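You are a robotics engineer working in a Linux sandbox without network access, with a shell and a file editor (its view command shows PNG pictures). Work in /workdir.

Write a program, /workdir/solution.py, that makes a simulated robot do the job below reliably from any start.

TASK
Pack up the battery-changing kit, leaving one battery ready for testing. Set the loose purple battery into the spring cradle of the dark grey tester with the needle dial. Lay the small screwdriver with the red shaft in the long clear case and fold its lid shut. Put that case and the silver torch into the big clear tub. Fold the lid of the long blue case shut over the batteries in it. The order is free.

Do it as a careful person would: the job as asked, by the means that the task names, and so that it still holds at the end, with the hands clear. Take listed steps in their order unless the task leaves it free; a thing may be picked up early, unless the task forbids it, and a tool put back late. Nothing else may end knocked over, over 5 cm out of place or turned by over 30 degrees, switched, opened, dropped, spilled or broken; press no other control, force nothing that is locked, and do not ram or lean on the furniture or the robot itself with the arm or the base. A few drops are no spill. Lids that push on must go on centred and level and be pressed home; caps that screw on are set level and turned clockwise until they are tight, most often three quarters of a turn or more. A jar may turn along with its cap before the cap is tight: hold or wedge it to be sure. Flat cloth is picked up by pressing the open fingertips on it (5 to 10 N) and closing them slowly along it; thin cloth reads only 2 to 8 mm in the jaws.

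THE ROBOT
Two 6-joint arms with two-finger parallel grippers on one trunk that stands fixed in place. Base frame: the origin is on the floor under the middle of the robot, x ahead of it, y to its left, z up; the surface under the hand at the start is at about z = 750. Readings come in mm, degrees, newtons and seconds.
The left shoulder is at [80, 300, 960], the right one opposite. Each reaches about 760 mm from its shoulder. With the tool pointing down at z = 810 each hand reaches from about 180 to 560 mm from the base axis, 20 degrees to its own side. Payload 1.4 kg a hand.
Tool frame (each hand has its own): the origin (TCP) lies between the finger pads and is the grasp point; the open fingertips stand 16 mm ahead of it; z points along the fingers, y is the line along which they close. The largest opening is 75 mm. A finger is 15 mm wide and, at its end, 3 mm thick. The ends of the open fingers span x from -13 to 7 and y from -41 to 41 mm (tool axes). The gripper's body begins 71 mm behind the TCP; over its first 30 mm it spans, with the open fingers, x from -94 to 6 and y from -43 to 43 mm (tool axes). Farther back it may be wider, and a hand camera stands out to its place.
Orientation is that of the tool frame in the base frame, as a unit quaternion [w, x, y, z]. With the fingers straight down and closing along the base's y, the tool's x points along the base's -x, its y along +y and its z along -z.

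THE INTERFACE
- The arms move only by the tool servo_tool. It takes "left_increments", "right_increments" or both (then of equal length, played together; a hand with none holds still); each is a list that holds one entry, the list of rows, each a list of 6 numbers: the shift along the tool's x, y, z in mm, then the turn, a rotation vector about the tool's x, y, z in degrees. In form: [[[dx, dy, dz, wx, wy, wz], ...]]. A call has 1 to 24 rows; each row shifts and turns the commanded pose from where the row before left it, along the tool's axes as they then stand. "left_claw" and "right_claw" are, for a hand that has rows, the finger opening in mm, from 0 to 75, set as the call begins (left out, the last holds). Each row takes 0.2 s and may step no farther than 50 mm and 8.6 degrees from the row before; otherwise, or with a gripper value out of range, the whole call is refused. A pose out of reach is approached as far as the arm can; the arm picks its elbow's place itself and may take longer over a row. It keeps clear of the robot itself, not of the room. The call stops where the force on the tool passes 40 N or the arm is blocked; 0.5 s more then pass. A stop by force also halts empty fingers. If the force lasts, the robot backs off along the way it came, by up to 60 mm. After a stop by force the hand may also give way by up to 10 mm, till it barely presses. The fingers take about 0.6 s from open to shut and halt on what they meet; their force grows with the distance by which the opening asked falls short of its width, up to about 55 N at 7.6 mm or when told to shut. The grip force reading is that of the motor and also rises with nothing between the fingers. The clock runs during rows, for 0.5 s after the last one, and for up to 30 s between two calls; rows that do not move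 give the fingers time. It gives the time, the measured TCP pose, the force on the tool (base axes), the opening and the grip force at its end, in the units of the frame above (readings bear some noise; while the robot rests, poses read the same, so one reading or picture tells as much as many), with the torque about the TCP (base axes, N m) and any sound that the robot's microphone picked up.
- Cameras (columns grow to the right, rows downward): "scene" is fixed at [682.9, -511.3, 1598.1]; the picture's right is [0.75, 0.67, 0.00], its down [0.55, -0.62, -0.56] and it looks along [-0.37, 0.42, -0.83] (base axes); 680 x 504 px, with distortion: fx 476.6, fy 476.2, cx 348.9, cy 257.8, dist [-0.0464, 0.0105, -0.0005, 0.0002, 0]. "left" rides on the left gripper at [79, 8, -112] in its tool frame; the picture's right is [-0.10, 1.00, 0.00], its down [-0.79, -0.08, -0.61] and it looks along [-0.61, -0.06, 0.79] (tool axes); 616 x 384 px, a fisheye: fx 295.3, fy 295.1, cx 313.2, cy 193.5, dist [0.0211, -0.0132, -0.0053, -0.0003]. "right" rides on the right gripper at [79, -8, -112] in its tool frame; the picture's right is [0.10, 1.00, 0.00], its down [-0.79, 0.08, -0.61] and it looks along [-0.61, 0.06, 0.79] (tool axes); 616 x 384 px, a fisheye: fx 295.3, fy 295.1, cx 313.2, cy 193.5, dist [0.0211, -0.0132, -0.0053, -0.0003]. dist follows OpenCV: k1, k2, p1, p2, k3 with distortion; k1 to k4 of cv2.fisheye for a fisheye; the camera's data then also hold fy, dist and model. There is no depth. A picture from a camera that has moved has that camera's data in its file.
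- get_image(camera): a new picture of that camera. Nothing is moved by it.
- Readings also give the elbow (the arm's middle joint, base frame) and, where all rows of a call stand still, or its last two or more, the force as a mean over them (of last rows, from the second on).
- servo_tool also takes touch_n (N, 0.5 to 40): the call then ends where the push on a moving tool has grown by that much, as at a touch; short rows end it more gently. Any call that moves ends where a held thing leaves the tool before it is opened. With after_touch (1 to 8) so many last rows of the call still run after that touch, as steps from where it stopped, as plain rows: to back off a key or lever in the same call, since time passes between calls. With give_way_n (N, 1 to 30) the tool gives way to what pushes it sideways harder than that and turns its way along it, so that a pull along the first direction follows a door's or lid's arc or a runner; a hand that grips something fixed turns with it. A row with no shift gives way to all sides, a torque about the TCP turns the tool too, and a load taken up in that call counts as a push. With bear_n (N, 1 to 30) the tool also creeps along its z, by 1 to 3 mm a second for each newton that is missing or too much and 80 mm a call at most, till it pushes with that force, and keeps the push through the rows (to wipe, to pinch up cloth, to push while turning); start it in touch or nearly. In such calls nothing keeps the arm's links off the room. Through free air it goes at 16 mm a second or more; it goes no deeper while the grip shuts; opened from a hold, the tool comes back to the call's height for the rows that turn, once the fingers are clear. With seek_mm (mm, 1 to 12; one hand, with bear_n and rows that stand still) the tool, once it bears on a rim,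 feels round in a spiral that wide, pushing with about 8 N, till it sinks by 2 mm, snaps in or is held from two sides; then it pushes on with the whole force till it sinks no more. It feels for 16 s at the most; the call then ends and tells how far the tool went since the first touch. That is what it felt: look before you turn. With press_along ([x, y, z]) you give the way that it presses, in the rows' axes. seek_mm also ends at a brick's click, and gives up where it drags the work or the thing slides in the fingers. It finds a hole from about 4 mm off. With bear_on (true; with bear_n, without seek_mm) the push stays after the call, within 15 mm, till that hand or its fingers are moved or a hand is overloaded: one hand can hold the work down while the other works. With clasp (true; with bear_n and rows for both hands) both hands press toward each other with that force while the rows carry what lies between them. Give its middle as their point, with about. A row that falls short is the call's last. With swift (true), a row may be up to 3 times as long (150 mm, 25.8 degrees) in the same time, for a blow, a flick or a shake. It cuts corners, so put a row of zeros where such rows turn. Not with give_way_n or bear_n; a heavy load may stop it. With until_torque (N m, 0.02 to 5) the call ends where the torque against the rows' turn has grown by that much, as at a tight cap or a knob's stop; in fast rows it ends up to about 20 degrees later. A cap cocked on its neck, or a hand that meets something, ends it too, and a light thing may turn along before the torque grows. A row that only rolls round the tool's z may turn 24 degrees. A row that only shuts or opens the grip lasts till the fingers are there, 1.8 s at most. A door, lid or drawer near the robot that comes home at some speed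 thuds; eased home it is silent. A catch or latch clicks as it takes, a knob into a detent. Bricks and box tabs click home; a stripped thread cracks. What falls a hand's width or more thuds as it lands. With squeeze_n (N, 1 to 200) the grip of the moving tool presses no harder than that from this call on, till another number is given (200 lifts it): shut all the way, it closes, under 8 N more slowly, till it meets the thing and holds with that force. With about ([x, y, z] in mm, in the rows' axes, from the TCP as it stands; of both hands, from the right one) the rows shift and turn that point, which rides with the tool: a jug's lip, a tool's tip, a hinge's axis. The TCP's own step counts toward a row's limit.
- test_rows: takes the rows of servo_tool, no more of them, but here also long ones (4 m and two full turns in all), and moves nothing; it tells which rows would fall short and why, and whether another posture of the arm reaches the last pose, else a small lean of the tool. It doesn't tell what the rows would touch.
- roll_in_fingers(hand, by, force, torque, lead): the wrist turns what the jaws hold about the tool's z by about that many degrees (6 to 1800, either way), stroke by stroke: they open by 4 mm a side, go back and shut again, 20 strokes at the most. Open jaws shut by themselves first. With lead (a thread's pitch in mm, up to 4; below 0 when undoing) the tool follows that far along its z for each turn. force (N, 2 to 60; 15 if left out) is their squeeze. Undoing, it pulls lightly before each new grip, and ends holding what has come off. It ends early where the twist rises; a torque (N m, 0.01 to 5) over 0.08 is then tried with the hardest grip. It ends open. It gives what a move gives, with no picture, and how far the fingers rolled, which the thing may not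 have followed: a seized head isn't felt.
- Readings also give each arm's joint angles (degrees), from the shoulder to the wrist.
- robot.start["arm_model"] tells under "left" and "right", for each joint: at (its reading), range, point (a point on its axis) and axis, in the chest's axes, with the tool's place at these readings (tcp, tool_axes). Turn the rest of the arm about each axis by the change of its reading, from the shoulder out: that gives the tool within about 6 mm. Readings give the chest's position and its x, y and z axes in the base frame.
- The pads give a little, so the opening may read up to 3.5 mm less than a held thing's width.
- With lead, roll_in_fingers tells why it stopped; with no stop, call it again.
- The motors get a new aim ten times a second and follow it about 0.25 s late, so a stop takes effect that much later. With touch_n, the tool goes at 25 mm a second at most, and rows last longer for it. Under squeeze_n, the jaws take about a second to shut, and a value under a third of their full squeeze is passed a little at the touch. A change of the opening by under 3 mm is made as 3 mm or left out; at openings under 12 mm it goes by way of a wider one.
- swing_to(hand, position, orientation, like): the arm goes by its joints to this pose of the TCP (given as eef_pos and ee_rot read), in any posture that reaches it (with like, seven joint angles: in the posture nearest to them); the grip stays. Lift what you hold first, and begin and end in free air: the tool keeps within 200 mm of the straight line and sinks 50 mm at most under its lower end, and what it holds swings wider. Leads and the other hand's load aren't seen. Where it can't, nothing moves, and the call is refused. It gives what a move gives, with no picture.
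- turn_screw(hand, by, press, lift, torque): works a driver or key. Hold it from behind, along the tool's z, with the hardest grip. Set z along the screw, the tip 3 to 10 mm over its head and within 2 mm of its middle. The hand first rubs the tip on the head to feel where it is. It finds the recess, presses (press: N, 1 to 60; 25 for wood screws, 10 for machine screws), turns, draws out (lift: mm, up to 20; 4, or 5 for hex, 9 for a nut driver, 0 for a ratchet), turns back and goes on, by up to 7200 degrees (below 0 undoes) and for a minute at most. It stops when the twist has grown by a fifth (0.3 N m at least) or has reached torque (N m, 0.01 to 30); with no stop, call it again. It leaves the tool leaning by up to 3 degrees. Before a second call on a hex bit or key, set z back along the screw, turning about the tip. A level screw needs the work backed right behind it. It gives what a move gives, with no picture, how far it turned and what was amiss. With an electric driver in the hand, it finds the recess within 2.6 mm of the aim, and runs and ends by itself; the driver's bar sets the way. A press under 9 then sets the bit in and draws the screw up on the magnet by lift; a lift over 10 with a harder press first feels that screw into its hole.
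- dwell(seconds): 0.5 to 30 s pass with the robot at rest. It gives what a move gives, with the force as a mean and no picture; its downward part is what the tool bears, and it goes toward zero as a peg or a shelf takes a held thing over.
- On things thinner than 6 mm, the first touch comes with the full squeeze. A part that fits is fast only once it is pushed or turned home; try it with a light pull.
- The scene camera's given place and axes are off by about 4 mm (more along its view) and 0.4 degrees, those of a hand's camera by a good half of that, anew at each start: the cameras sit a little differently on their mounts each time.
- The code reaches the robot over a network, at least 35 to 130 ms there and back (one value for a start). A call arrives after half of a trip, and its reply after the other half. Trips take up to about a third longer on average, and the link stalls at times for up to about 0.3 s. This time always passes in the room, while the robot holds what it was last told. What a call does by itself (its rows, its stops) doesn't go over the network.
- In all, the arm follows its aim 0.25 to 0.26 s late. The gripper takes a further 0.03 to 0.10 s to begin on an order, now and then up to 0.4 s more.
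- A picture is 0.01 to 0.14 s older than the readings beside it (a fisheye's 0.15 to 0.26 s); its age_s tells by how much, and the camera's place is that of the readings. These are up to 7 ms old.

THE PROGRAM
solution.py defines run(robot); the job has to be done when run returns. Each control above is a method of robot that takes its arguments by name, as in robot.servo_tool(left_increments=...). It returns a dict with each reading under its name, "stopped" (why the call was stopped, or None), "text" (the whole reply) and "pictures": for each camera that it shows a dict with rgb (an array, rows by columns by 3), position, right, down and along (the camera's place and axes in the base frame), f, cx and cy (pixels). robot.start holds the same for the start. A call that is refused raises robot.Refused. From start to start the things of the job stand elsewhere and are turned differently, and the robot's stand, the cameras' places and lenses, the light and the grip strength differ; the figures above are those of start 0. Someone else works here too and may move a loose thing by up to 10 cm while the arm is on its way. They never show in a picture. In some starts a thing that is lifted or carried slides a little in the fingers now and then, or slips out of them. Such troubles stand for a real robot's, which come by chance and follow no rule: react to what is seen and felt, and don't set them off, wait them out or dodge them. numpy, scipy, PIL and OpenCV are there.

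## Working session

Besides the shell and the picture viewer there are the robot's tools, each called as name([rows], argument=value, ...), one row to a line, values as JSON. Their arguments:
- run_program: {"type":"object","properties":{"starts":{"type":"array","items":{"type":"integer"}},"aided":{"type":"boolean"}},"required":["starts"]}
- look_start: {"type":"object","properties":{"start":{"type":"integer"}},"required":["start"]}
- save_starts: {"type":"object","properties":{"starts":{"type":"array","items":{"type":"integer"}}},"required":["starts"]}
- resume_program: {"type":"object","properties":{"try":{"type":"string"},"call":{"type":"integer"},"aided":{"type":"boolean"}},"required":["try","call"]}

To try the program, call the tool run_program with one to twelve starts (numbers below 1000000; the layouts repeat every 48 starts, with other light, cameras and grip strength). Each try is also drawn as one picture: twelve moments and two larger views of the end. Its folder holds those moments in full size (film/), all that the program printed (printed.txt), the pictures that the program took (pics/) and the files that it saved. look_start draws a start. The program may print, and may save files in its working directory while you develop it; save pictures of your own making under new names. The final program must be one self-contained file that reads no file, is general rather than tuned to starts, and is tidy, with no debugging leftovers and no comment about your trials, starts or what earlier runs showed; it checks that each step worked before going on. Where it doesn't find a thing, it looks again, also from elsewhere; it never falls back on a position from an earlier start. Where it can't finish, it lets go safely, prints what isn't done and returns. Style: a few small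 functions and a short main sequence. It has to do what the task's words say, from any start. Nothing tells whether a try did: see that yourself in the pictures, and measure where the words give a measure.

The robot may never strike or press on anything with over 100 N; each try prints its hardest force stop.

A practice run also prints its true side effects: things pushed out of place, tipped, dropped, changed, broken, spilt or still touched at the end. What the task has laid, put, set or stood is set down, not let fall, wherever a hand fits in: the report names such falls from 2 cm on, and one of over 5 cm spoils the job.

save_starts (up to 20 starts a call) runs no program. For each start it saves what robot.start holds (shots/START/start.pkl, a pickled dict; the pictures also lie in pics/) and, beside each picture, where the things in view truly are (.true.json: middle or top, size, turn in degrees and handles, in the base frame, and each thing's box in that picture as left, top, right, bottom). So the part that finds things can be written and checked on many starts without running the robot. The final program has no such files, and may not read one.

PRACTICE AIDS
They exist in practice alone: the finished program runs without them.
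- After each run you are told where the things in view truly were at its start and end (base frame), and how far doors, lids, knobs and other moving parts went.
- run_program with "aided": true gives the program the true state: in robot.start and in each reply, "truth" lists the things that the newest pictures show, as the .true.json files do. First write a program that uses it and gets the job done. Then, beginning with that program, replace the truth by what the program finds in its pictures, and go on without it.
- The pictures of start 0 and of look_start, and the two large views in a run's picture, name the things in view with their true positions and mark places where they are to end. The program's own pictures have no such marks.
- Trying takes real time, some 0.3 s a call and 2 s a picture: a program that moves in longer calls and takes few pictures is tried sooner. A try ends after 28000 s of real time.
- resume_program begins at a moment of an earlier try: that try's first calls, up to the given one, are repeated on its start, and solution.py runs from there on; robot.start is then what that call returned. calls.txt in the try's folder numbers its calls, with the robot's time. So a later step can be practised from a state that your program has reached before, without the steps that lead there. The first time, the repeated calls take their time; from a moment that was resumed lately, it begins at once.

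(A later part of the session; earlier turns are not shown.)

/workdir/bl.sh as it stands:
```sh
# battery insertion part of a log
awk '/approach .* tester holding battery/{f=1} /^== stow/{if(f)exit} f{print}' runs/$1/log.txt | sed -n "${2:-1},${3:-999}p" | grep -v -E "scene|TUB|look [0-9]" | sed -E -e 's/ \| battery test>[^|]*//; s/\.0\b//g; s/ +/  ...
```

run_program(starts=[27,28,30,31,32,33], aided=true)

```text
start 27: the program ran to its end; ended at 273 s after 201 calls; force stops 0; side effects: none; picture: runs/022_start27/film.png
truly, at the start (base frame, mm): doubtful battery middle [514.0, 227.0, 757.0], turned 97.0 degrees; tester cradle top [554.0, 31.0, 760.0], turned -90.0 degrees; small screwdriver middle [213.0, -31.0, 757.0], turned 108.0 degrees; clear case top [394.0, 105.0, 754.0], turned 172.0 degrees; clear case lid middle [388.0, 62.0, 804.0], turned to 95.0 degrees (shut 0.0, open 95.0); clear case middle [394.0, 105.0, 759.0], turned 172.0 degrees; clear plastic tub middle [438.0, -181.0, 808.0], turned -80.0 degrees; torch middle [232.0, -309.0, 772.0], turned 83.0 degrees; blue case lid middle [433.0, -456.0, 808.0], turned to 90.0 degrees (shut 0.0, open 95.0); new battery middle [386.0, -392.0, 761.0], turned -91.0 degrees; new battery middle [370.0, -390.0, 761.0], turned -88.0 degrees; new battery middle [403.0, -398.0, 761.0], turned 94.0 degrees; blue case middle [390.0, -456.0, 760.0], turned -90.0 degrees; notebook middle [580.0, -480.0, 756.0], turned -6.0 degrees; tester cradle spring middle [554.0, 56.0, 767.0], slid to -0.0 (shut 0.0, open 6.0); plush bee middle [667.0, 467.0, 778.0]
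truly, at the end (base frame, mm): doubtful battery middle [522.0, 21.0, 767.0], turned -83.0 degrees; tester cradle top [521.0, 21.0, 760.0], turned -83.0 degrees; small screwdriver middle [486.0, -173.0, 765.0], turned -172.0 degrees; clear case top [491.0, -196.0, 758.0], turned -172.0 degrees; clear case lid middle [491.0, -195.0, 778.0], turned to -0.0 degrees (shut 0.0, open 95.0); clear case middle [491.0, -196.0, 763.0], turned -172.0 degrees; clear plastic tub middle [493.0, -207.0, 808.0], turned -80.0 degrees; torch middle [498.0, -272.0, 776.0], turned 8.0 degrees; blue case lid middle [389.0, -456.0, 775.0], turned to -0.0 degrees (shut 0.0, open 95.0); blue case middle [390.0, -456.0, 760.0], turned -90.0 degrees; new battery middle [370.0, -390.0, 761.0], turned -88.0 degrees; new battery middle [386.0, -392.0, 761.0], turned -91.0 degrees; new battery middle [403.0, -398.0, 761.0], turned 94.0 degrees; yellow duster middle [473.0, -742.0, 751.0], its own corners [[363.0, -649.0, 751.0], [378.0, -846.0, 752.0], [576.0, -831.0, 752.0], [561.0, -635.0, 752.0]], 100% lying open; plastic pot plant middle [564.0, 684.0, 823.0], turned -90.0 degrees; remote control middle [562.0, 590.0, 763.0], turned -86.0 degrees
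truly, parts that move: clear case lid turns from 0 (shut) to 95 (open) degrees: 95 at the start, -0 to 95 on the way, -0 at the end; blue case lid turns from 0 (shut) to 95 (open) degrees: 90 at the start, -0 to 90 on the way, -0 at the end; tester cradle spring slides from 0 (shut) to 6 (open) mm: -0 at the start, -0 to 3.5 on the way, 2.8 at the end; test button slides from 0 (shut) to 3 (open) mm: -0 at the start, -0 to -0 on the way, -0 at the end; reverse button slides from 0 (shut) to 2 (open) mm: -0 at the start, -0 to -0 on the way, -0 at the end; forward button slides from 0 (shut) to 2 (open) mm: -0 at the start, -0 to -0 on the way, -0 at the end; tester needle turns from -50 (shut) to 50 (open) degrees: -50 at the start, -50 to -50 on the way, -50 at the end; pink case lid turns from 0 (shut) to 95 (open) degrees: -0 at the start, -0 to -0 on the way, -0 at the end
stow_screwdriver: the tub has been moved

start 28: the program ran to its end; ended at 300 s after 223 calls; force stops 0; side effects: none; picture: runs/022_start28/film.png
truly, at the start (base frame, mm): doubtful battery middle [571.0, 310.0, 757.0], turned 11.0 degrees; tester cradle top [604.0, 110.0, 760.0], turned -90.0 degrees; small screwdriver middle [267.0, 92.0, 757.0], turned 104.0 degrees; clear case top [436.0, 246.0, 754.0], turned 132.0 degrees; clear case lid middle [404.0, 217.0, 804.0], turned to 95.0 degrees (shut 0.0, open 95.0); clear case middle [436.0, 246.0, 759.0], turned 132.0 degrees; clear plastic tub middle [496.0, -107.0, 808.0], turned -173.0 degrees; torch middle [283.0, -100.0, 772.0], turned 102.0 degrees; blue case lid middle [483.0, -377.0, 808.0], turned to 90.0 degrees (shut 0.0, open 95.0); new battery middle [420.0, -311.0, 761.0], turned -88.0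 degrees; new battery middle [436.0, -313.0, 761.0], turned -91.0 degrees; new battery middle [453.0, -319.0, 761.0], turned 94.0 degrees; blue case middle [440.0, -377.0, 760.0], turned -90.0 degrees; notebook middle [630.0, -480.0, 756.0], turned -6.0 degrees; remote control middle [612.0, 590.0, 763.0], turned -86.0 degrees; plastic pot plant middle [614.0, 684.0, 823.0], turned -90.0 degrees
truly, at the end (base frame, mm): doubtful battery middle [601.0, 103.0, 767.0], turned -90.0 degrees; tester cradle top [601.0, 103.0, 760.0], turned -89.0 degrees; small screwdriver middle [514.0, -102.0, 765.0], turned 98.0 degrees; clear case top [508.0, -105.0, 758.0], turned 98.0 degrees; clear case lid middle [509.0, -105.0, 778.0], turned to -0.0 degrees (shut 0.0, open 95.0); clear case middle [508.0, -105.0, 763.0], turned 98.0 degrees; clear plastic tub middle [496.0, -107.0, 808.0], turned -173.0 degrees; torch middle [430.0, -120.0, 776.0], turned 96.0 degrees; blue case lid middle [439.0, -377.0, 775.0], turned to -0.0 degrees (shut 0.0, open 95.0); blue case middle [440.0, -377.0, 760.0], turned -90.0 degrees; new battery middle [420.0, -311.0, 761.0], turned -88.0 degrees; yellow duster middle [523.0, -742.0, 751.0], its own corners [[413.0, -649.0, 751.0], [428.0, -846.0, 752.0], [626.0, -831.0, 752.0], [611.0, -635.0, 752.0]], 100% lying open; new battery middle [436.0, -313.0, 761.0], turned -91.0 degrees; new battery middle [453.0, -319.0, 761.0], turned 94.0 degrees
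truly, parts that move: clear case lid turns from 0 (shut) to 95 (open) degrees: 95 at the start, -0 to 95 on the way, -0 at the end; blue case lid turns from 0 (shut) to 95 (open) degrees: 90 at the start, -0 to 90 on the way, -0 at the end; reverse button slides from 0 (shut) to 2 (open) mm: -0 at the start, -0 to -0 on the way, -0 at the end; test button slides from 0 (shut) to 3 (open) mm: -0 at the start, -0 to -0 on the way, -0 at the end; forward button slides from 0 (shut) to 2 (open) mm: -0 at the start, -0 to -0 on the way, -0 at the end; tester cradle spring slides from 0 (shut) to 6 (open) mm: -0 at the start, -0 to 3.5 on the way, 3.3 at the end; tester needle turns from -50 (shut) to 50 (open) degrees: -50 at the start, -50 to -50 on the way, -50 at the end; pink case lid turns from 0 (shut) to 95 (open) degrees: -0 at the start, -0 to -0 on the way, -0 at the end

start 30: the program ran to its end; ended at 344 s after 254 calls; force stops 0; side effects: none; picture: runs/022_start30/film.png
truly, at the start (base frame, mm): doubtful battery middle [618.0, 239.0, 757.0], turned -132.0 degrees; tester cradle top [604.0, 118.0, 760.0], turned -90.0 degrees; small screwdriver middle [284.0, 218.0, 757.0], turned -108.0 degrees; clear case top [480.0, 221.0, 754.0], turned 68.0 degrees; clear case lid middle [440.0, 237.0, 804.0], turned to 95.0 degrees (shut 0.0, open 95.0); clear case middle [480.0, 221.0, 759.0], turned 68.0 degrees; clear plastic tub middle [520.0, -93.0, 808.0], turned -3.0 degrees; torch middle [288.0, -215.0, 772.0], turned 126.0 degrees; blue case lid middle [483.0, -369.0, 808.0], turned to 90.0 degrees (shut 0.0, open 95.0); new battery middle [420.0, -303.0, 761.0], turned -88.0 degrees; new battery middle [436.0, -305.0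, 761.0], turned -91.0 degrees; new battery middle [453.0, -311.0, 761.0], turned 94.0 degrees; blue case middle [440.0, -369.0, 760.0], turned -90.0 degrees; tester cradle spring middle [604.0, 143.0, 767.0], slid to -0.0 (shut 0.0, open 6.0); test button middle [628.0, 121.0, 773.0], slid to -0.0 (shut 0.0, open 3.0); battery tester middle [640.0, 121.0, 764.0], turned -90.0 degrees
truly, at the end (base frame, mm): doubtful battery middle [611.0, 109.0, 767.0], turned -89.0 degrees; tester cradle top [609.0, 109.0, 760.0], turned -88.0 degrees; small screwdriver middle [508.0, -108.0, 765.0], turned -94.0 degrees; clear case top [531.0, -95.0, 758.0], turned 86.0 degrees; clear case lid middle [532.0, -95.0, 778.0], turned to -0.0 degrees (shut 0.0, open 95.0); clear case middle [531.0, -95.0, 763.0], turned 86.0 degrees; clear plastic tub middle [520.0, -94.0, 808.0], turned -3.0 degrees; torch middle [453.0, -93.0, 776.0], turned 85.0 degrees; blue case lid middle [439.0, -369.0, 775.0], turned to -0.0 degrees (shut 0.0, open 95.0); blue case middle [440.0, -369.0, 760.0], turned -90.0 degrees; new battery middle [420.0, -303.0, 761.0], turned -88.0 degrees; new battery middle [436.0, -305.0, 761.0], turned -91.0 degrees; new battery middle [453.0, -311.0, 761.0], turned 94.0 degrees; yellow duster middle [523.0, -792.0, 751.0], its own corners [[413.0, -699.0, 751.0], [428.0, -896.0, 752.0], [626.0, -881.0, 752.0], [611.0, -685.0, 752.0]], 100% lying open
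truly, parts that move: clear case lid turns from 0 (shut) to 95 (open) degrees: 95 at the start, -0 to 95.2 on the way, -0 at the end; blue case lid turns from 0 (shut) to 95 (open) degrees: 90 at the start, -0 to 90 on the way, -0 at the end; tester cradle spring slides from 0 (shut) to 6 (open) mm: -0 at the start, -0 to 3.5 on the way, 2.8 at the end; test button slides from 0 (shut) to 3 (open) mm: -0 at the start, -0 to -0 on the way, -0 at the end; reverse button slides from 0 (shut) to 2 (open) mm: -0 at the start, -0 to -0 on the way, -0 at the end; forward button slides from 0 (shut) to 2 (open) mm: -0 at the start, -0 to -0 on the way, -0 at the end; tester needle turns from -50 (shut) to 50 (open) degrees: -50 at the start, -50 to -50 on the way, -50 at the end; pink case lid turns from 0 (shut) to 95 (open) degrees: -0 at the start, -0 to -0 on the way, -0 at the end

start 31: the program ran to its end; ended at 362 s after 251 calls; force stops 0; side effects: none; picture: runs/022_start31/film.png
truly, at the start (base frame, mm): doubtful battery middle [634.0, 372.0, 757.0], turned -139.0 degrees; tester cradle top [604.0, 137.0, 760.0], turned -90.0 degrees; small screwdriver middle [275.0, 268.0, 757.0], turned 118.0 degrees; clear case top [479.0, 223.0, 754.0], turned -84.0 degrees; clear case lid middle [522.0, 228.0, 804.0], turned to 95.0 degrees (shut 0.0, open 95.0); clear case middle [479.0, 223.0, 759.0], turned -84.0 degrees; clear plastic tub middle [548.0, -81.0, 808.0], turned 83.0 degrees; torch middle [290.0, -140.0, 772.0], turned -90.0 degrees; blue case lid middle [483.0, -350.0, 808.0], turned to 90.0 degrees (shut 0.0, open 95.0); new battery middle [420.0, -284.0, 761.0], turned -88.0 degrees; new battery middle [436.0, -286.0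, 761.0], turned -91.0 degrees; new battery middle [453.0, -292.0, 761.0], turned 94.0 degrees; blue case middle [440.0, -350.0, 760.0], turned -90.0 degrees; notebook middle [630.0, -480.0, 756.0], turned -6.0 degrees; remote control middle [612.0, 590.0, 763.0], turned -86.0 degrees; plastic pot plant middle [614.0, 684.0, 823.0], turned -90.0 degrees
truly, at the end (base frame, mm): doubtful battery middle [608.0, 130.0, 767.0], turned -89.0 degrees; tester cradle top [607.0, 130.0, 760.0], turned -88.0 degrees; small screwdriver middle [537.0, -86.0, 769.0], turned -98.0 degrees; clear case top [561.0, -84.0, 764.0], turned 82.0 degrees; clear case lid middle [561.0, -84.0, 784.0], turned to -0.0 degrees (shut 0.0, open 95.0); clear case middle [561.0, -84.0, 769.0], turned 82.0 degrees; clear plastic tub middle [548.0, -82.0, 808.0], turned 83.0 degrees; torch middle [481.0, -77.0, 776.0], turned 84.0 degrees; blue case lid middle [439.0, -350.0, 775.0], turned to -0.0 degrees (shut 0.0, open 95.0); blue case middle [440.0, -350.0, 760.0], turned -90.0 degrees; yellow duster middle [523.0, -742.0, 751.0], its own corners [[413.0, -649.0, 751.0], [428.0, -846.0, 752.0], [626.0, -831.0, 752.0], [611.0, -635.0, 752.0]], 100% lying open; new battery middle [420.0, -284.0, 761.0], turned -88.0 degrees; new battery middle [436.0, -286.0, 761.0], turned -91.0 degrees; new battery middle [453.0, -292.0, 761.0], turned 94.0 degrees
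truly, parts that move: clear case lid turns from 0 (shut) to 95 (open) degrees: 95 at the start, -0 to 95 on the way, -0 at the end; blue case lid turns from 0 (shut) to 95 (open) degrees: 90 at the start, -0 to 90 on the way, -0 at the end; test button slides from 0 (shut) to 3 (open) mm: -0 at the start, -0 to -0 on the way, -0 at the end; tester cradle spring slides from 0 (shut) to 6 (open) mm: -0 at the start, -0 to 3.6 on the way, 3.3 at the end; reverse button slides from 0 (shut) to 2 (open) mm: -0 at the start, -0 to -0 on the way, -0 at the end; forward button slides from 0 (shut) to 2 (open) mm: -0 at the start, -0 to -0 on the way, -0 at the end; tester needle turns from -50 (shut) to 50 (open) degrees: -50 at the start, -50 to -50 on the way, -50 at the end; pink case lid turns from 0 (shut) to 95 (open) degrees: -0 at the start, -0 to -0 on the way, -0 at the end

start 32: the program ran to its end; ended at 480 s after 352 calls; force stops 1, the hardest at 40 N; side effects: tester was pushed out of place; picture: runs/022_start32/film.png
truly, at the start (base frame, mm): doubtful battery middle [403.0, 191.0, 757.0], turned -2.0 degrees; tester cradle top [554.0, 81.0, 760.0], turned -90.0 degrees; small screwdriver middle [229.0, 150.0, 757.0], turned -70.0 degrees; clear case top [389.0, 103.0, 754.0], turned 9.0 degrees; clear case lid middle [382.0, 146.0, 804.0], turned to 95.0 degrees (shut 0.0, open 95.0); clear case middle [389.0, 103.0, 759.0], turned 9.0 degrees; clear plastic tub middle [560.0, -130.0, 808.0], turned -82.0 degrees; torch middle [265.0, -218.0, 772.0], turned -2.0 degrees; blue case lid middle [433.0, -406.0, 808.0], turned to 90.0 degrees (shut 0.0, open 95.0); new battery middle [386.0, -342.0, 761.0], turned -91.0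 degrees; new battery middle [370.0, -340.0, 761.0], turned -88.0 degrees; new battery middle [403.0, -348.0, 761.0], turned 94.0 degrees; blue case middle [390.0, -406.0, 760.0], turned -90.0 degrees; notebook middle [580.0, -430.0, 756.0], turned -6.0 degrees; tester cradle spring middle [554.0, 106.0, 767.0], slid to -0.0 (shut 0.0, open 6.0); test button middle [578.0, 84.0, 773.0], slid to -0.0 (shut 0.0, open 3.0)
truly, at the end (base frame, mm): doubtful battery middle [410.0, 170.0, 767.0], turned -79.0 degrees; tester cradle top [410.0, 170.0, 760.0], turned -79.0 degrees; small screwdriver middle [566.0, -171.0, 768.0], turned -81.0 degrees; clear case top [576.0, -136.0, 763.0], turned 99.0 degrees; clear case lid middle [575.0, -136.0, 784.0], turned to -0.0 degrees (shut 0.0, open 95.0); clear case middle [576.0, -136.0, 769.0], turned 99.0 degrees; clear plastic tub middle [564.0, -139.0, 808.0], turned -82.0 degrees; torch middle [500.0, -149.0, 776.0], turned -82.0 degrees; blue case lid middle [389.0, -406.0, 775.0], turned to -0.0 degrees (shut 0.0, open 95.0); blue case middle [390.0, -406.0, 760.0], turned -90.0 degrees; yellow duster middle [473.0, -692.0, 751.0], its own corners [[363.0, -599.0, 751.0], [378.0, -796.0, 752.0], [576.0, -781.0, 752.0], [561.0, -585.0, 752.0]], 100% lying open; new battery middle [370.0, -340.0, 761.0], turned -88.0 degrees; new battery middle [386.0, -342.0, 761.0], turned -91.0 degrees; new battery middle [403.0, -348.0, 761.0], turned 94.0 degrees; remote control middle [562.0, 640.0, 763.0], turned -86.0 degrees; plastic pot plant middle [564.0, 734.0, 823.0], turned -90.0 degrees
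truly, parts that move: clear case lid turns from 0 (shut) to 95 (open) degrees: 95 at the start, -0 to 95 on the way, -0 at the end; blue case lid turns from 0 (shut) to 95 (open) degrees: 90 at the start, -0 to 90 on the way, -0 at the end; tester cradle spring slides from 0 (shut) to 6 (open) mm: -0 at the start, -0 to 3.5 on the way, 2.8 at the end; test button slides from 0 (shut) to 3 (open) mm: -0 at the start, -0 to -0 on the way, -0 at the end; reverse button slides from 0 (shut) to 2 (open) mm: -0 at the start, -0 to -0 on the way, -0 at the end; forward button slides from 0 (shut) to 2 (open) mm: -0 at the start, -0 to -0 on the way, -0 at the end; tester needle turns from -50 (shut) to 50 (open) degrees: -50 at the start, -50 to -48.2 on the way, -50 at the end; pink case lid turns from 0 (shut) to 95 (open) degrees: -0 at the start, -0 to -0 on the way, -0 at the end
load_battery: the battery does not sit in the cradle
load_battery: the left arm stopped: stopped in row 8 (left hand): the force on the tool passed its limit at 40 N (the readings are from after the stop); the commanded pose is now the measured one
load_battery: the battery is not where it was
load_battery: the battery is nowhere to be seen
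stow_case: the tester has been moved

start 33: the program ran to its end; ended at 476 s after 353 calls; force stops 0; side effects: none; picture: runs/022_start33/film.png
truly, at the start (base frame, mm): doubtful battery middle [586.0, 215.0, 757.0], turned 107.0 degrees; tester cradle top [654.0, 83.0, 760.0], turned -90.0 degrees; small screwdriver middle [335.0, 206.0, 757.0], turned 80.0 degrees; clear case top [480.0, 108.0, 754.0], turned 10.0 degrees; clear case lid middle [472.0, 150.0, 804.0], turned to 95.0 degrees (shut 0.0, open 95.0); clear case middle [480.0, 108.0, 759.0], turned 10.0 degrees; clear plastic tub middle [537.0, -121.0, 808.0], turned 177.0 degrees; torch middle [332.0, -265.0, 772.0], turned -77.0 degrees; blue case lid middle [533.0, -404.0, 808.0], turned to 90.0 degrees (shut 0.0, open 95.0); new battery middle [470.0, -338.0, 761.0], turned -88.0 degrees; new battery middle [486.0, -340.0, 761.0], turned -91.0 degrees; new battery middle [503.0, -346.0, 761.0], turned 94.0 degrees; blue case middle [490.0, -404.0, 760.0], turned -90.0 degrees; notebook middle [680.0, -480.0, 756.0], turned -6.0 degrees; test button middle [678.0, 86.0, 773.0], slid to -0.0 (shut 0.0, open 3.0); battery tester middle [690.0, 86.0, 764.0], turned -90.0 degrees
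truly, at the end (base frame, mm): doubtful battery middle [647.0, 66.0, 767.0], turned -96.0 degrees; tester cradle top [646.0, 66.0, 760.0], turned -95.0 degrees; small screwdriver middle [561.0, -142.0, 765.0], turned -93.0 degrees; clear case top [542.0, -136.0, 758.0], turned -92.0 degrees; clear case lid middle [541.0, -136.0, 778.0], turned to -0.0 degrees (shut 0.0, open 95.0); clear case middle [542.0, -136.0, 763.0], turned -92.0 degrees; clear plastic tub middle [530.0, -135.0, 808.0], turned 178.0 degrees; torch middle [462.0, -134.0, 776.0], turned 88.0 degrees; blue case lid middle [489.0, -404.0, 775.0], turned to -0.0 degrees (shut 0.0, open 95.0); blue case middle [490.0, -404.0, 760.0], turned -90.0 degrees; new battery middle [470.0, -338.0, 761.0], turned -88.0 degrees; new battery middle [486.0, -340.0, 761.0], turned -91.0 degrees
truly, parts that move: clear case lid turns from 0 (shut) to 95 (open) degrees: 95 at the start, -0 to 95 on the way, -0 at the end; blue case lid turns from 0 (shut) to 95 (open) degrees: 90 at the start, -0 to 90 on the way, -0 at the end; test button slides from 0 (shut) to 3 (open) mm: -0 at the start, -0 to -0 on the way, -0 at the end; reverse button slides from 0 (shut) to 2 (open) mm: -0 at the start, -0 to -0 on the way, -0 at the end; forward button slides from 0 (shut) to 2 (open) mm: -0 at the start, -0 to -0 on the way, -0 at the end; tester cradle spring slides from 0 (shut) to 6 (open) mm: -0 at the start, -0 to 3.6 on the way, 3.4 at the end; tester needle turns from -50 (shut) to 50 (open) degrees: -50 at the start, -50 to -50 on the way, -50 at the end; pink case lid turns from 0 (shut) to 95 (open) degrees: -0 at the start, -0 to -0 on the way, -0 at the end
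load_battery: the battery does not sit in the cradle
load_battery: the tester is not where it was
stow_case: the tub is not where it was
```

```bash
cd /workdir && W=200 bash bl.sh 022_start32 1 100
```

```text
 approach left tester holding battery cost 2.9 goal (546.9 98.3 790.1) x [25.5 96.7 2 ] z [61.9 -14.8 -77.1]
 #95 (360.7 192.2 904) F [-0.3 0.6 -2.7] gap 12.9 27.9 B>377,191,893,-2/15 | inhand [2.3 -0.8 0.5]
 #96 (527.1 104.7 915) F [-4.4 2.4 0.4] gap 12.9 28 B>535,89,902,-90/34 | inhand [4.9 0.8 0.6]
 #97 (526.9 104.9 915.1) F [4.3 -2.6 -0.8] gap 12.9 27.1 inhand [5.2 1 0.5]
 search ['TESTER'] (554 81.6 750) yaw -90.2 agree 0.92 moved [-0.5 -1.1 -0 ]
 #100 (525 101.6 813.7) F [0.3 0.3 2 ] gap 12.9 27.2 B>533,87,800,-91/35 | inhand [4.1 0.4 -0.3]
 search ['TESTER'] (554 81.8 750) yaw -90.7 agree 0.90 moved [0 0.2 -0.5]
 settled [-1.3 -1.2 -0.7 0.1 0.3 0.4]
 #103 (544.8 97.1 796.5) F [-7.1 3.1 2.4] gap 12.9 26.9 B>552,82,783,-91/34 | inhand [4.4 0.1 0.3]
 #104 (547.2 97.9 797.6) F [-1.8 1.7 0.6] gap 12.9 27.6 B>555,82,784,-91/34 | inhand [5.2 0.5 0.1]
 settled [0.6 0.5 0.5 -0 -0.3 -0.1]
 #105 (547.2 98.7 789.1) F [-3.4 3 1.9] gap 12.9 27.5 B>555,84,775,-91/35 | inhand [4.2 -0.1 -0.4]
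 settled [0.7 1.2 -1.1 0.1 -0 0.3]
 #106 (547.1 90.2 789.4) F [-2.9 3.5 1.3] gap 12.9 27.7 B>555,75,776,-91/35 | T>554,75,-87| inhand [4.5 0.5 0.1]
 search ['TESTER'] (553.8 75.8 750) yaw -87.7 agree 0.81 moved [-0.2 -6.1 3 ]
 #108 (544.9 87.8 790.7) F [-4.1 2.7 2 ] gap 12.9 27.2 B>554,74,777,-88/34 | inhand [3.6 0.7 -0.8]
 search ['TESTER'] (553.7 75.1 750) yaw -87.3 agree 0.83 moved [-0.2 -0.7 0.4]
 #110 (544.6 87.8 791.4) F [-4.4 2.9 1.2] gap 12.9 28 inhand [4.6 0.4 0.4]
 search ['TESTER'] (553.8 75.1 750) yaw -87.4 agree 0.76 moved [0.1 -0 -0.1]
 #112 (544.7 86.3 790.3) F [0 0.6 2.5] gap 12.9 27.8 B>553,71,777,-88/34 | T>554,72,-85 | tub>561,-132,808,-82/116| inhand [4.9 0.5 0.5]
 search ['TESTER'] (553.7 73.2 750) yaw -86.3 agree 0.85 moved [-0 -1.9 1.2]
 PLATE grip (-10.6 -4.7 22.2) was (-6.8 -4.7 20.7) TRUE [0.9 -1.1 10 ] yaw -3 span 34
 #114 (543.9 81.8 777.7) F [3.5 -2.5 0.5] gap 12.9 27.8 B>554,65,769,-87/24 | T>554,65,-85 | tub>562,-135,808,-82/116 | spr>3.5| inhand [3.9 2.1 -0.1]
 #115 (544.9 82 778.6) F [-3.3 1 0.2] gap 12.9 27.8 
 #116 (546.3 81.2 780.1) F [-0.6 -0.4 0.3] gap 18.9 0 
 LET GO TRUE [0.1 1 2 ] yaw -3 span 23
 #117 (525.1 104.5 911) F [-4.8 3.5 -2.2] gap 18.9 0.1 B>516,76,772,-80/25 | T>513,76,-81 | spr>1.8
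 #118 (423.8 127.9 911.1) F [-0.3 0.5 0.3] gap 75 0.1 
 #119 (425.1 137 910.2) F [2.6 -1.7 -0.1] gap 75 0.1 
 #121 (545.5 84 908) F [-5.4 2.1 -0.8] gap 75 0.1 
 search ['TESTER'] (513.6 76 750) yaw -81 agree 0.88 moved [-40.2 2.9 5.3]
 search ['BATTERY'] (516.5 75.3 766.1) yaw -80.5 agree 0.84 moved [-35.6 6.4 6.5]
 OFF [0.4 2.5 2.5] [-0.1 3 9.4] TRUE [0.5 3 5 ] yaw 1 span 25 drift [-0.8 -9.6 0 ]
!! load_battery: the battery does not sit in the cradle
 approach left battery holding None cost 11.8 goal (513.3 70 785.6) x [-1.7 87.9 -47.6] z [39.6 -43.2 -81 ]
 #123 (485.4 99.1 910.2) F [3.1 -1.2 1.2] gap 75 0 
 #124 (486.5 99.1 909.8) F [4.3 -1.4 0.2] gap 75 0 
 #125 (485.9 99.4 909.5) F [3.1 -1.1 1.7] gap 75 0.1 
 search ['BATTERY'] (516.5 76.3 765.9) yaw -80.5 agree 0.82 moved [0 1 -0]
 #128 (485.8 99.4 909.6) F [2.3 -0.6 0.3] gap 75 0 
 #129 (485.8 99.4 909.6) F [-1.5 0.5 0 ] gap 27.5 0.1 
 #130 (499.6 84.1 810.7) F [0 1.4 2.1] gap 24.5 0.1 
 search ['BATTERY'] (516.5 76.6 765.9) yaw -80.6 agree 0.79 moved [0 0.3 -0.1]
 settled [-0.6 -1.6 -0.2 0.2 0.2 0.3]
 #133 (512.2 71.3 784.4) F [-3.4 2.5 1.4] gap 24.5 0.1 
 #134 (514.8 69.6 786.3) F [1.8 -1.4 0.5] gap 24.5 0 
 #135 (513.1 71.1 784.9) F [1.5 -1.2 -0.5] gap 24.5 0.2 
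 settled [-0.2 -0.1 -0.5 0 0 -0.1]
 #136 (512.9 71.3 784.8) F [-1 -0.4 0 ] gap 24.5 0 
 #137 (512.8 71.3 784.8) F [1.3 -1.1 0.4] gap 13 28.6 
 #138 (507.3 66.3 784.3) F [-6.1 6.2 2.8] gap 13 28.2 B>510,76,775,-80/29 | T>509,77,767,-81 | screwdriver>379,96,761,-173/14 | case>383,102,759,9/19 | tub>564,-139,808,-82/116 | spr>3.1| inhand [0 0.
 #139 (508 66.3 785.5) F [-2.8 2.1 -0.7] gap 13 28.4 inhand [0.1 -0.4 -0.7]
 approach left None holding battery cost 0.8 goal (536.2 192.9 769) x [-16.1 91.3 -37.4] z [6.5 -36.8 -92.7]
 #140 (485.1 100.6 907) F [5.5 -1.7 0.3] gap 13 28.2 B>488,106,894,-80/24 | T>474,104,885,-83 | screwdriver>375,96,761,-173/14 | case>378,102,759,9/19 | spr>1.6| tester needl>-48.4 | inhand [0.7 -0.5 
 #141 (529.3 218.5 905.2) F [-7.5 0.9 -1.6] gap 13 28.4 B>527,225,893,-80/16 | T>511,224,887,-82| inhand [0.4 -1 -0.2]
 #142 (529.2 218.5 905.2) F [0.2 0.2 0.2] gap 13 28.4 inhand [0.4 -1 -0.2]
 search ['TESTER'] (518.9 63 750) yaw -70.1 agree 0.14 moved [5.3 -13 10.9]
 #145 (542.4 206.7 821) F [0.9 -0.6 0.1] gap 13 28.2 stops so far: 1, the hardest at 40 N | stopped in row 8 (left hand): the force on the tool passed its limit at 40 N (the readings are from after th
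!! load_battery: the left arm stopped: stopped in row 8 (left hand): the force on the tool passed its limit at 40 N (the readings are from after the stop); the commanded pose is now the measured one
 approach left battery holding battery cost 12.4 goal (511.6 70.8 785.9) x [4.3 89.3 -44.9] z [53.9 -39.9 -74.2]
 #146 (530.9 218.6 912.7) F [-11 -0.1 -4.3] gap 13 28 stops so far: 1, the hardest at 40 N | B>529,224,901,-80/17 | inhand [1.5 -1.1 0.3]
 #147 (531.3 218.4 911) F [6.1 -1 1.6] gap 13 28.4 stops so far: 1, the hardest at 40 N | B>529,224,898,-80/17 | inhand [1.2 -1.5 -1 ]
 #148 (492 83.5 909.4) F [5 -3.1 0.3] gap 13 28.5 stops so far: 1, the hardest at 40 N | B>497,88,898,-80/25 | inhand [2 -0.5 -0.2]
 #149 (491.2 83.9 908.4) F [-0.5 0.2 0.3] gap 13 28.2 stops so far: 1, the hardest at 40 N | inhand [1.5 -0.4 -0.2]
 search ['TESTER'] (404.7 90.1 750) yaw -70.4 agree 0.38 moved [-108.9 14.1 10.6]
 search ['BATTERY'] (517 77 765.8) yaw -76 agree 0.05 moved [0.4 0.4 4.5]
!! load_battery: the battery is not where it was
 #152 (456.6 162.2 949.9) F [-3.4 2.4 -1.3] gap 13 28.6 stops so far: 1, the hardest at 40 N | B>449,170,941,-35/33 | inhand [-0.4 -1 0.2]
 #154 (495.4 319.2 938.2) F [3.9 -1.4 -0.4] gap 13 28.2 stops so far: 1, the hardest at 40 N | B>494,329,928,-62/32 | inhand [0.8 -0.5 -0.7]
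 search ['BATTERY'] (686.9 578.3 765.9) yaw 149.8 agree 0.65 moved [170.4 501.7 -129.4]
 #157 (233.6 40.7 962.8) F [2 -2.2 -0.6] gap 13 28.5 stops so far: 1, the hardest at 40 N | B>221,45,955,-25/38 | inhand [-0.6 -0.5 -1.3]
 search ['BATTERY'] (687.3 578.1 765.9) yaw 150 agree 0.61 moved [170.8 501.5 -129.2]
 #160 (250.8 276.9 973.2) F [1.8 -1.7 0.8] gap 13 28.4 stops so far: 1, the hardest at 40 N | B>237,279,967,-7/43 | inhand [-0.5 -0.4 -1.2]
 search ['BATTERY'] (702.9 -136.4 765.9) yaw 83.5 agree 0.18 moved [186.4 -213 163.7]
 #163 (316 374.4 951.7) F [-2.4 -1.8 -1.9] gap 13 28.7 stops so far: 1, the hardest at 40 N | B>304,367,944,23/39 | inhand [-1 -1.3 -1.8]
```

```bash
cd /workdir && for r in runs/02[12]_*; do echo "$r: $(grep -E 'OFF|PLATE|LET GO' $r/log.txt | sed -E -e 's/\.0\b//g; s/ +/ /g; s/\[ /[/g; s/\. / /g; s/\.\]/]/g; s/grip .* was \([^)]*\)//; s/yaw (-?[0-9]+) span/y\1 s/; s/ ?LET GO ?//' | tr '\n' '|' | cut -c1-620)"; done
```

```text
runs/021_start18:  PLATE  TRUE [1 -1 7] y-1 s 35|TRUE [0 1 2] y-4 s 24| OFF [0 3.4 2.4] [-0.3 -1.7 3.8] TRUE [0 1 2] y-5 s 22 drift [-3.2 -7.4 0 ]| OFF [-0.1 1.7 0.2] [-0.2 0.2 4.1] TRUE [0 2 0] y0 s 18 drift [3.4 -8.7 0 ]| OFF [-0.1 1.8 0.5] [-0.1 1.2 2.5] TRUE [0 2 0] y0 s 18 drift [3.9 -9.8 0 ]|
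runs/021_start19:  PLATE  TRUE [1 -1 8] y-2 s 34|TRUE [0 1 3] y-1 s 25| OFF [-0.1 1.5 5.1] [-0.1 -0.6 3.2] TRUE [0 1 3] y-1 s 25 drift [4.8 -4.7 0 ]| OFF [-0 1.1 0.2] [-0.2 -0.1 3.8] TRUE [0 1 0] y0 s 20 drift [4.7 -4.7 0 ]| OFF [-0 1.8 0.6] [-0.1 0.6 3.1] TRUE [0 1 0] y0 s 20 drift [6.4 -5 0 ]|
runs/021_start21:  PLATE  TRUE [1.1 3 10 ] y-1 s 35|TRUE [-0.9 1.1 3 ] y-4 s 23| OFF [-0.1 3.9 2.7] [-0.3 -0.6 3.4] TRUE [0.1 1 3 ] y-4 s 23 drift [-2 -13.2 0 ]| OFF [-0 2.3 -1.4] [-0.1 1 1.8] TRUE [0.1 1 0 ] y-1 s 19 drift [-2.8 -14.4 0 ]|
runs/021_start24:  PLATE  TRUE [1 -0 9] y-2 s 34|TRUE [0 0 3] y-2 s 22| OFF [-0.1 2.7 3.1] [-0.5 -2.9 5.1] TRUE [0 0 3] y-3 s 22 drift [-1.4 -6 0 ]| OFF [0 -0.5 0.6] [-0 -1.2 1.6] TRUE [-0 -1 0] y-1 s 17 drift [0.1 -6.7 0 ]|
runs/021_start25:  PLATE  TRUE [0 0 9] y-2 s 34|TRUE [-0 -1 4] y-2 s 21| OFF [-0.2 0.9 2.9] [-0.3 -1.9 4.4] TRUE [-0 -1 3] y-2 s 19 drift [-6.9 -7.8 0 ]| OFF [-0.2 1.8 -1.1] [-0.4 0 3.4] TRUE [0 1 0] y0 s 14 drift [-5.6 -9.5 0 ]| OFF [-0.3 2.7 -0.7] [-0.5 1 3.6] TRUE [0 1 0] y0 s 16 drift [-2.4 -10.4 0 ]|
runs/021_start26:  PLATE  TRUE [1 -2 8] y-2 s 34|TRUE [0 -0 3] y-4 s 24| OFF [0.1 1.9 5.2] [-0.1 -1.8 3.2] TRUE [0 -0 3] y-4 s 24 drift [1.3 -9.5 0 ]| OFF [-0.1 1.6 -0.8] [-0.2 0.1 2.4] TRUE [0 0 0] y0 s 20 drift [3.5 -11.4 0 ]|
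runs/022_start27:  PLATE  TRUE [1 -0 7] y-1 s 35|TRUE [0.1 2 2 ] y-3 s 21| OFF [-0 2.2 1.9] [-0.1 3.2 4.7] TRUE [-0.7 2.1 2 ] y1 s 20 drift [0.3 -2.8 0 ]| OFF [-0 2 1.3] [-0 1.7 1.3] TRUE [0.1 1 0 ] y0 s 18 drift [0.1 -2.7 0 ]|
runs/022_start28:  PLATE  TRUE [1 -1 8] y-3 s 34|TRUE [0 0 2] y-3 s 23| OFF [-0.1 2 3.2] [-0.2 -1.8 2.9] TRUE [0 0 2] y-3 s 23 drift [-4.1 -7 0 ]| OFF [-0 1.1 1 ] [-0.1 -0.8 2 ] TRUE [0 0 0] y-1 s 20 drift [-4.2 -6.9 0 ]|
runs/022_start30:  PLATE  TRUE [1 1 11] y-1 s 31|TRUE [0 -0 2] y-5 s 18| OFF [0.1 2 4.7] [-0.1 -1.9 2.5] TRUE [0 -0 2] y-4 s 18 drift [2.2 -10.3 0 ]| OFF [-0 1.9 1.3] [-0 1.1 1.1] TRUE [0.1 2 0 ] y-1 s 18 drift [5.1 -11 0 ]|
runs/022_start31:  PLATE  TRUE [1 1 8] y-2 s 34|TRUE [0 0 4] y-3 s 24| OFF [0.1 2.3 4.6] [-0.1 -1.9 3.2] TRUE [0 0 3] y-3 s 25 drift [2.3 -8.5 0 ]| OFF [0 1.5 1 ] [0 0.7 1.3] TRUE [0 1 0] y-1 s 19 drift [3 -7.6 0 ]|
runs/022_start32:  PLATE  TRUE [0.9 -1.1 10 ] y-3 s 34|TRUE [0.1 1 2 ] y-3 s 23| OFF [0.4 2.5 2.5] [-0.1 3 9.4] TRUE [0.5 3 5 ] y1 s 25 drift [-0.8 -9.6 0 ]| PLATE  TRUE [0.8 -1.2 8 ] y-2 s 34|TRUE [0.2 1 3 ] y-4 s 23| OFF [-0 3.7 1.9] [-0.3 -1 3.5] TRUE [0.2 1 2 ] y-4 s 22 drift [-4.1 -23.8 0 ]| OFF [-0.1 0.8 -0.8] [-0.4 -0.9 4 ] TRUE [-0 0 0] y0 s 20 drift [-4.3 -24.8 0 ]| OFF [-0.2 0.9 -0.6] [-0.4 -0.4 3.1] TRUE [-0 0 0] y0 s 20 drift [-4.3 -24.7 0 ]|
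runs/022_start33:  PLATE  TRUE [1 -1 10] y-3 s 34|TRUE [0.1 1 6 ] y-1 s 31| OFF [-0.4 1.7 12.2] [-1.6 -0.3 1.6] TRUE [0.1 1 6 ] y-1 s 30 drift [3.4 -12.9 0 ]| PLATE  TRUE [1.2 -1.9 8 ] y-3 s 35|TRUE [-0 0 3] y-1 s 26| OFF [0.1 1.1 5.5] [-0.1 -0.9 2.1] TRUE [-0 0 3] y-1 s 26 drift [-16.3 -17.5 0 ]| OFF [-0 1.1 1.7] [-0 0.7 1.3] TRUE [-0.1 1 0 ] y0 s 19 drift [-15.4 -17.5 0 ]| OFF [-0.1 1.8 0.4] [-0.2 0.7 3.1] TRUE [-0.1 1 0 ] y-1 s 18 drift [-9.7 -17.7 0 ]|
```

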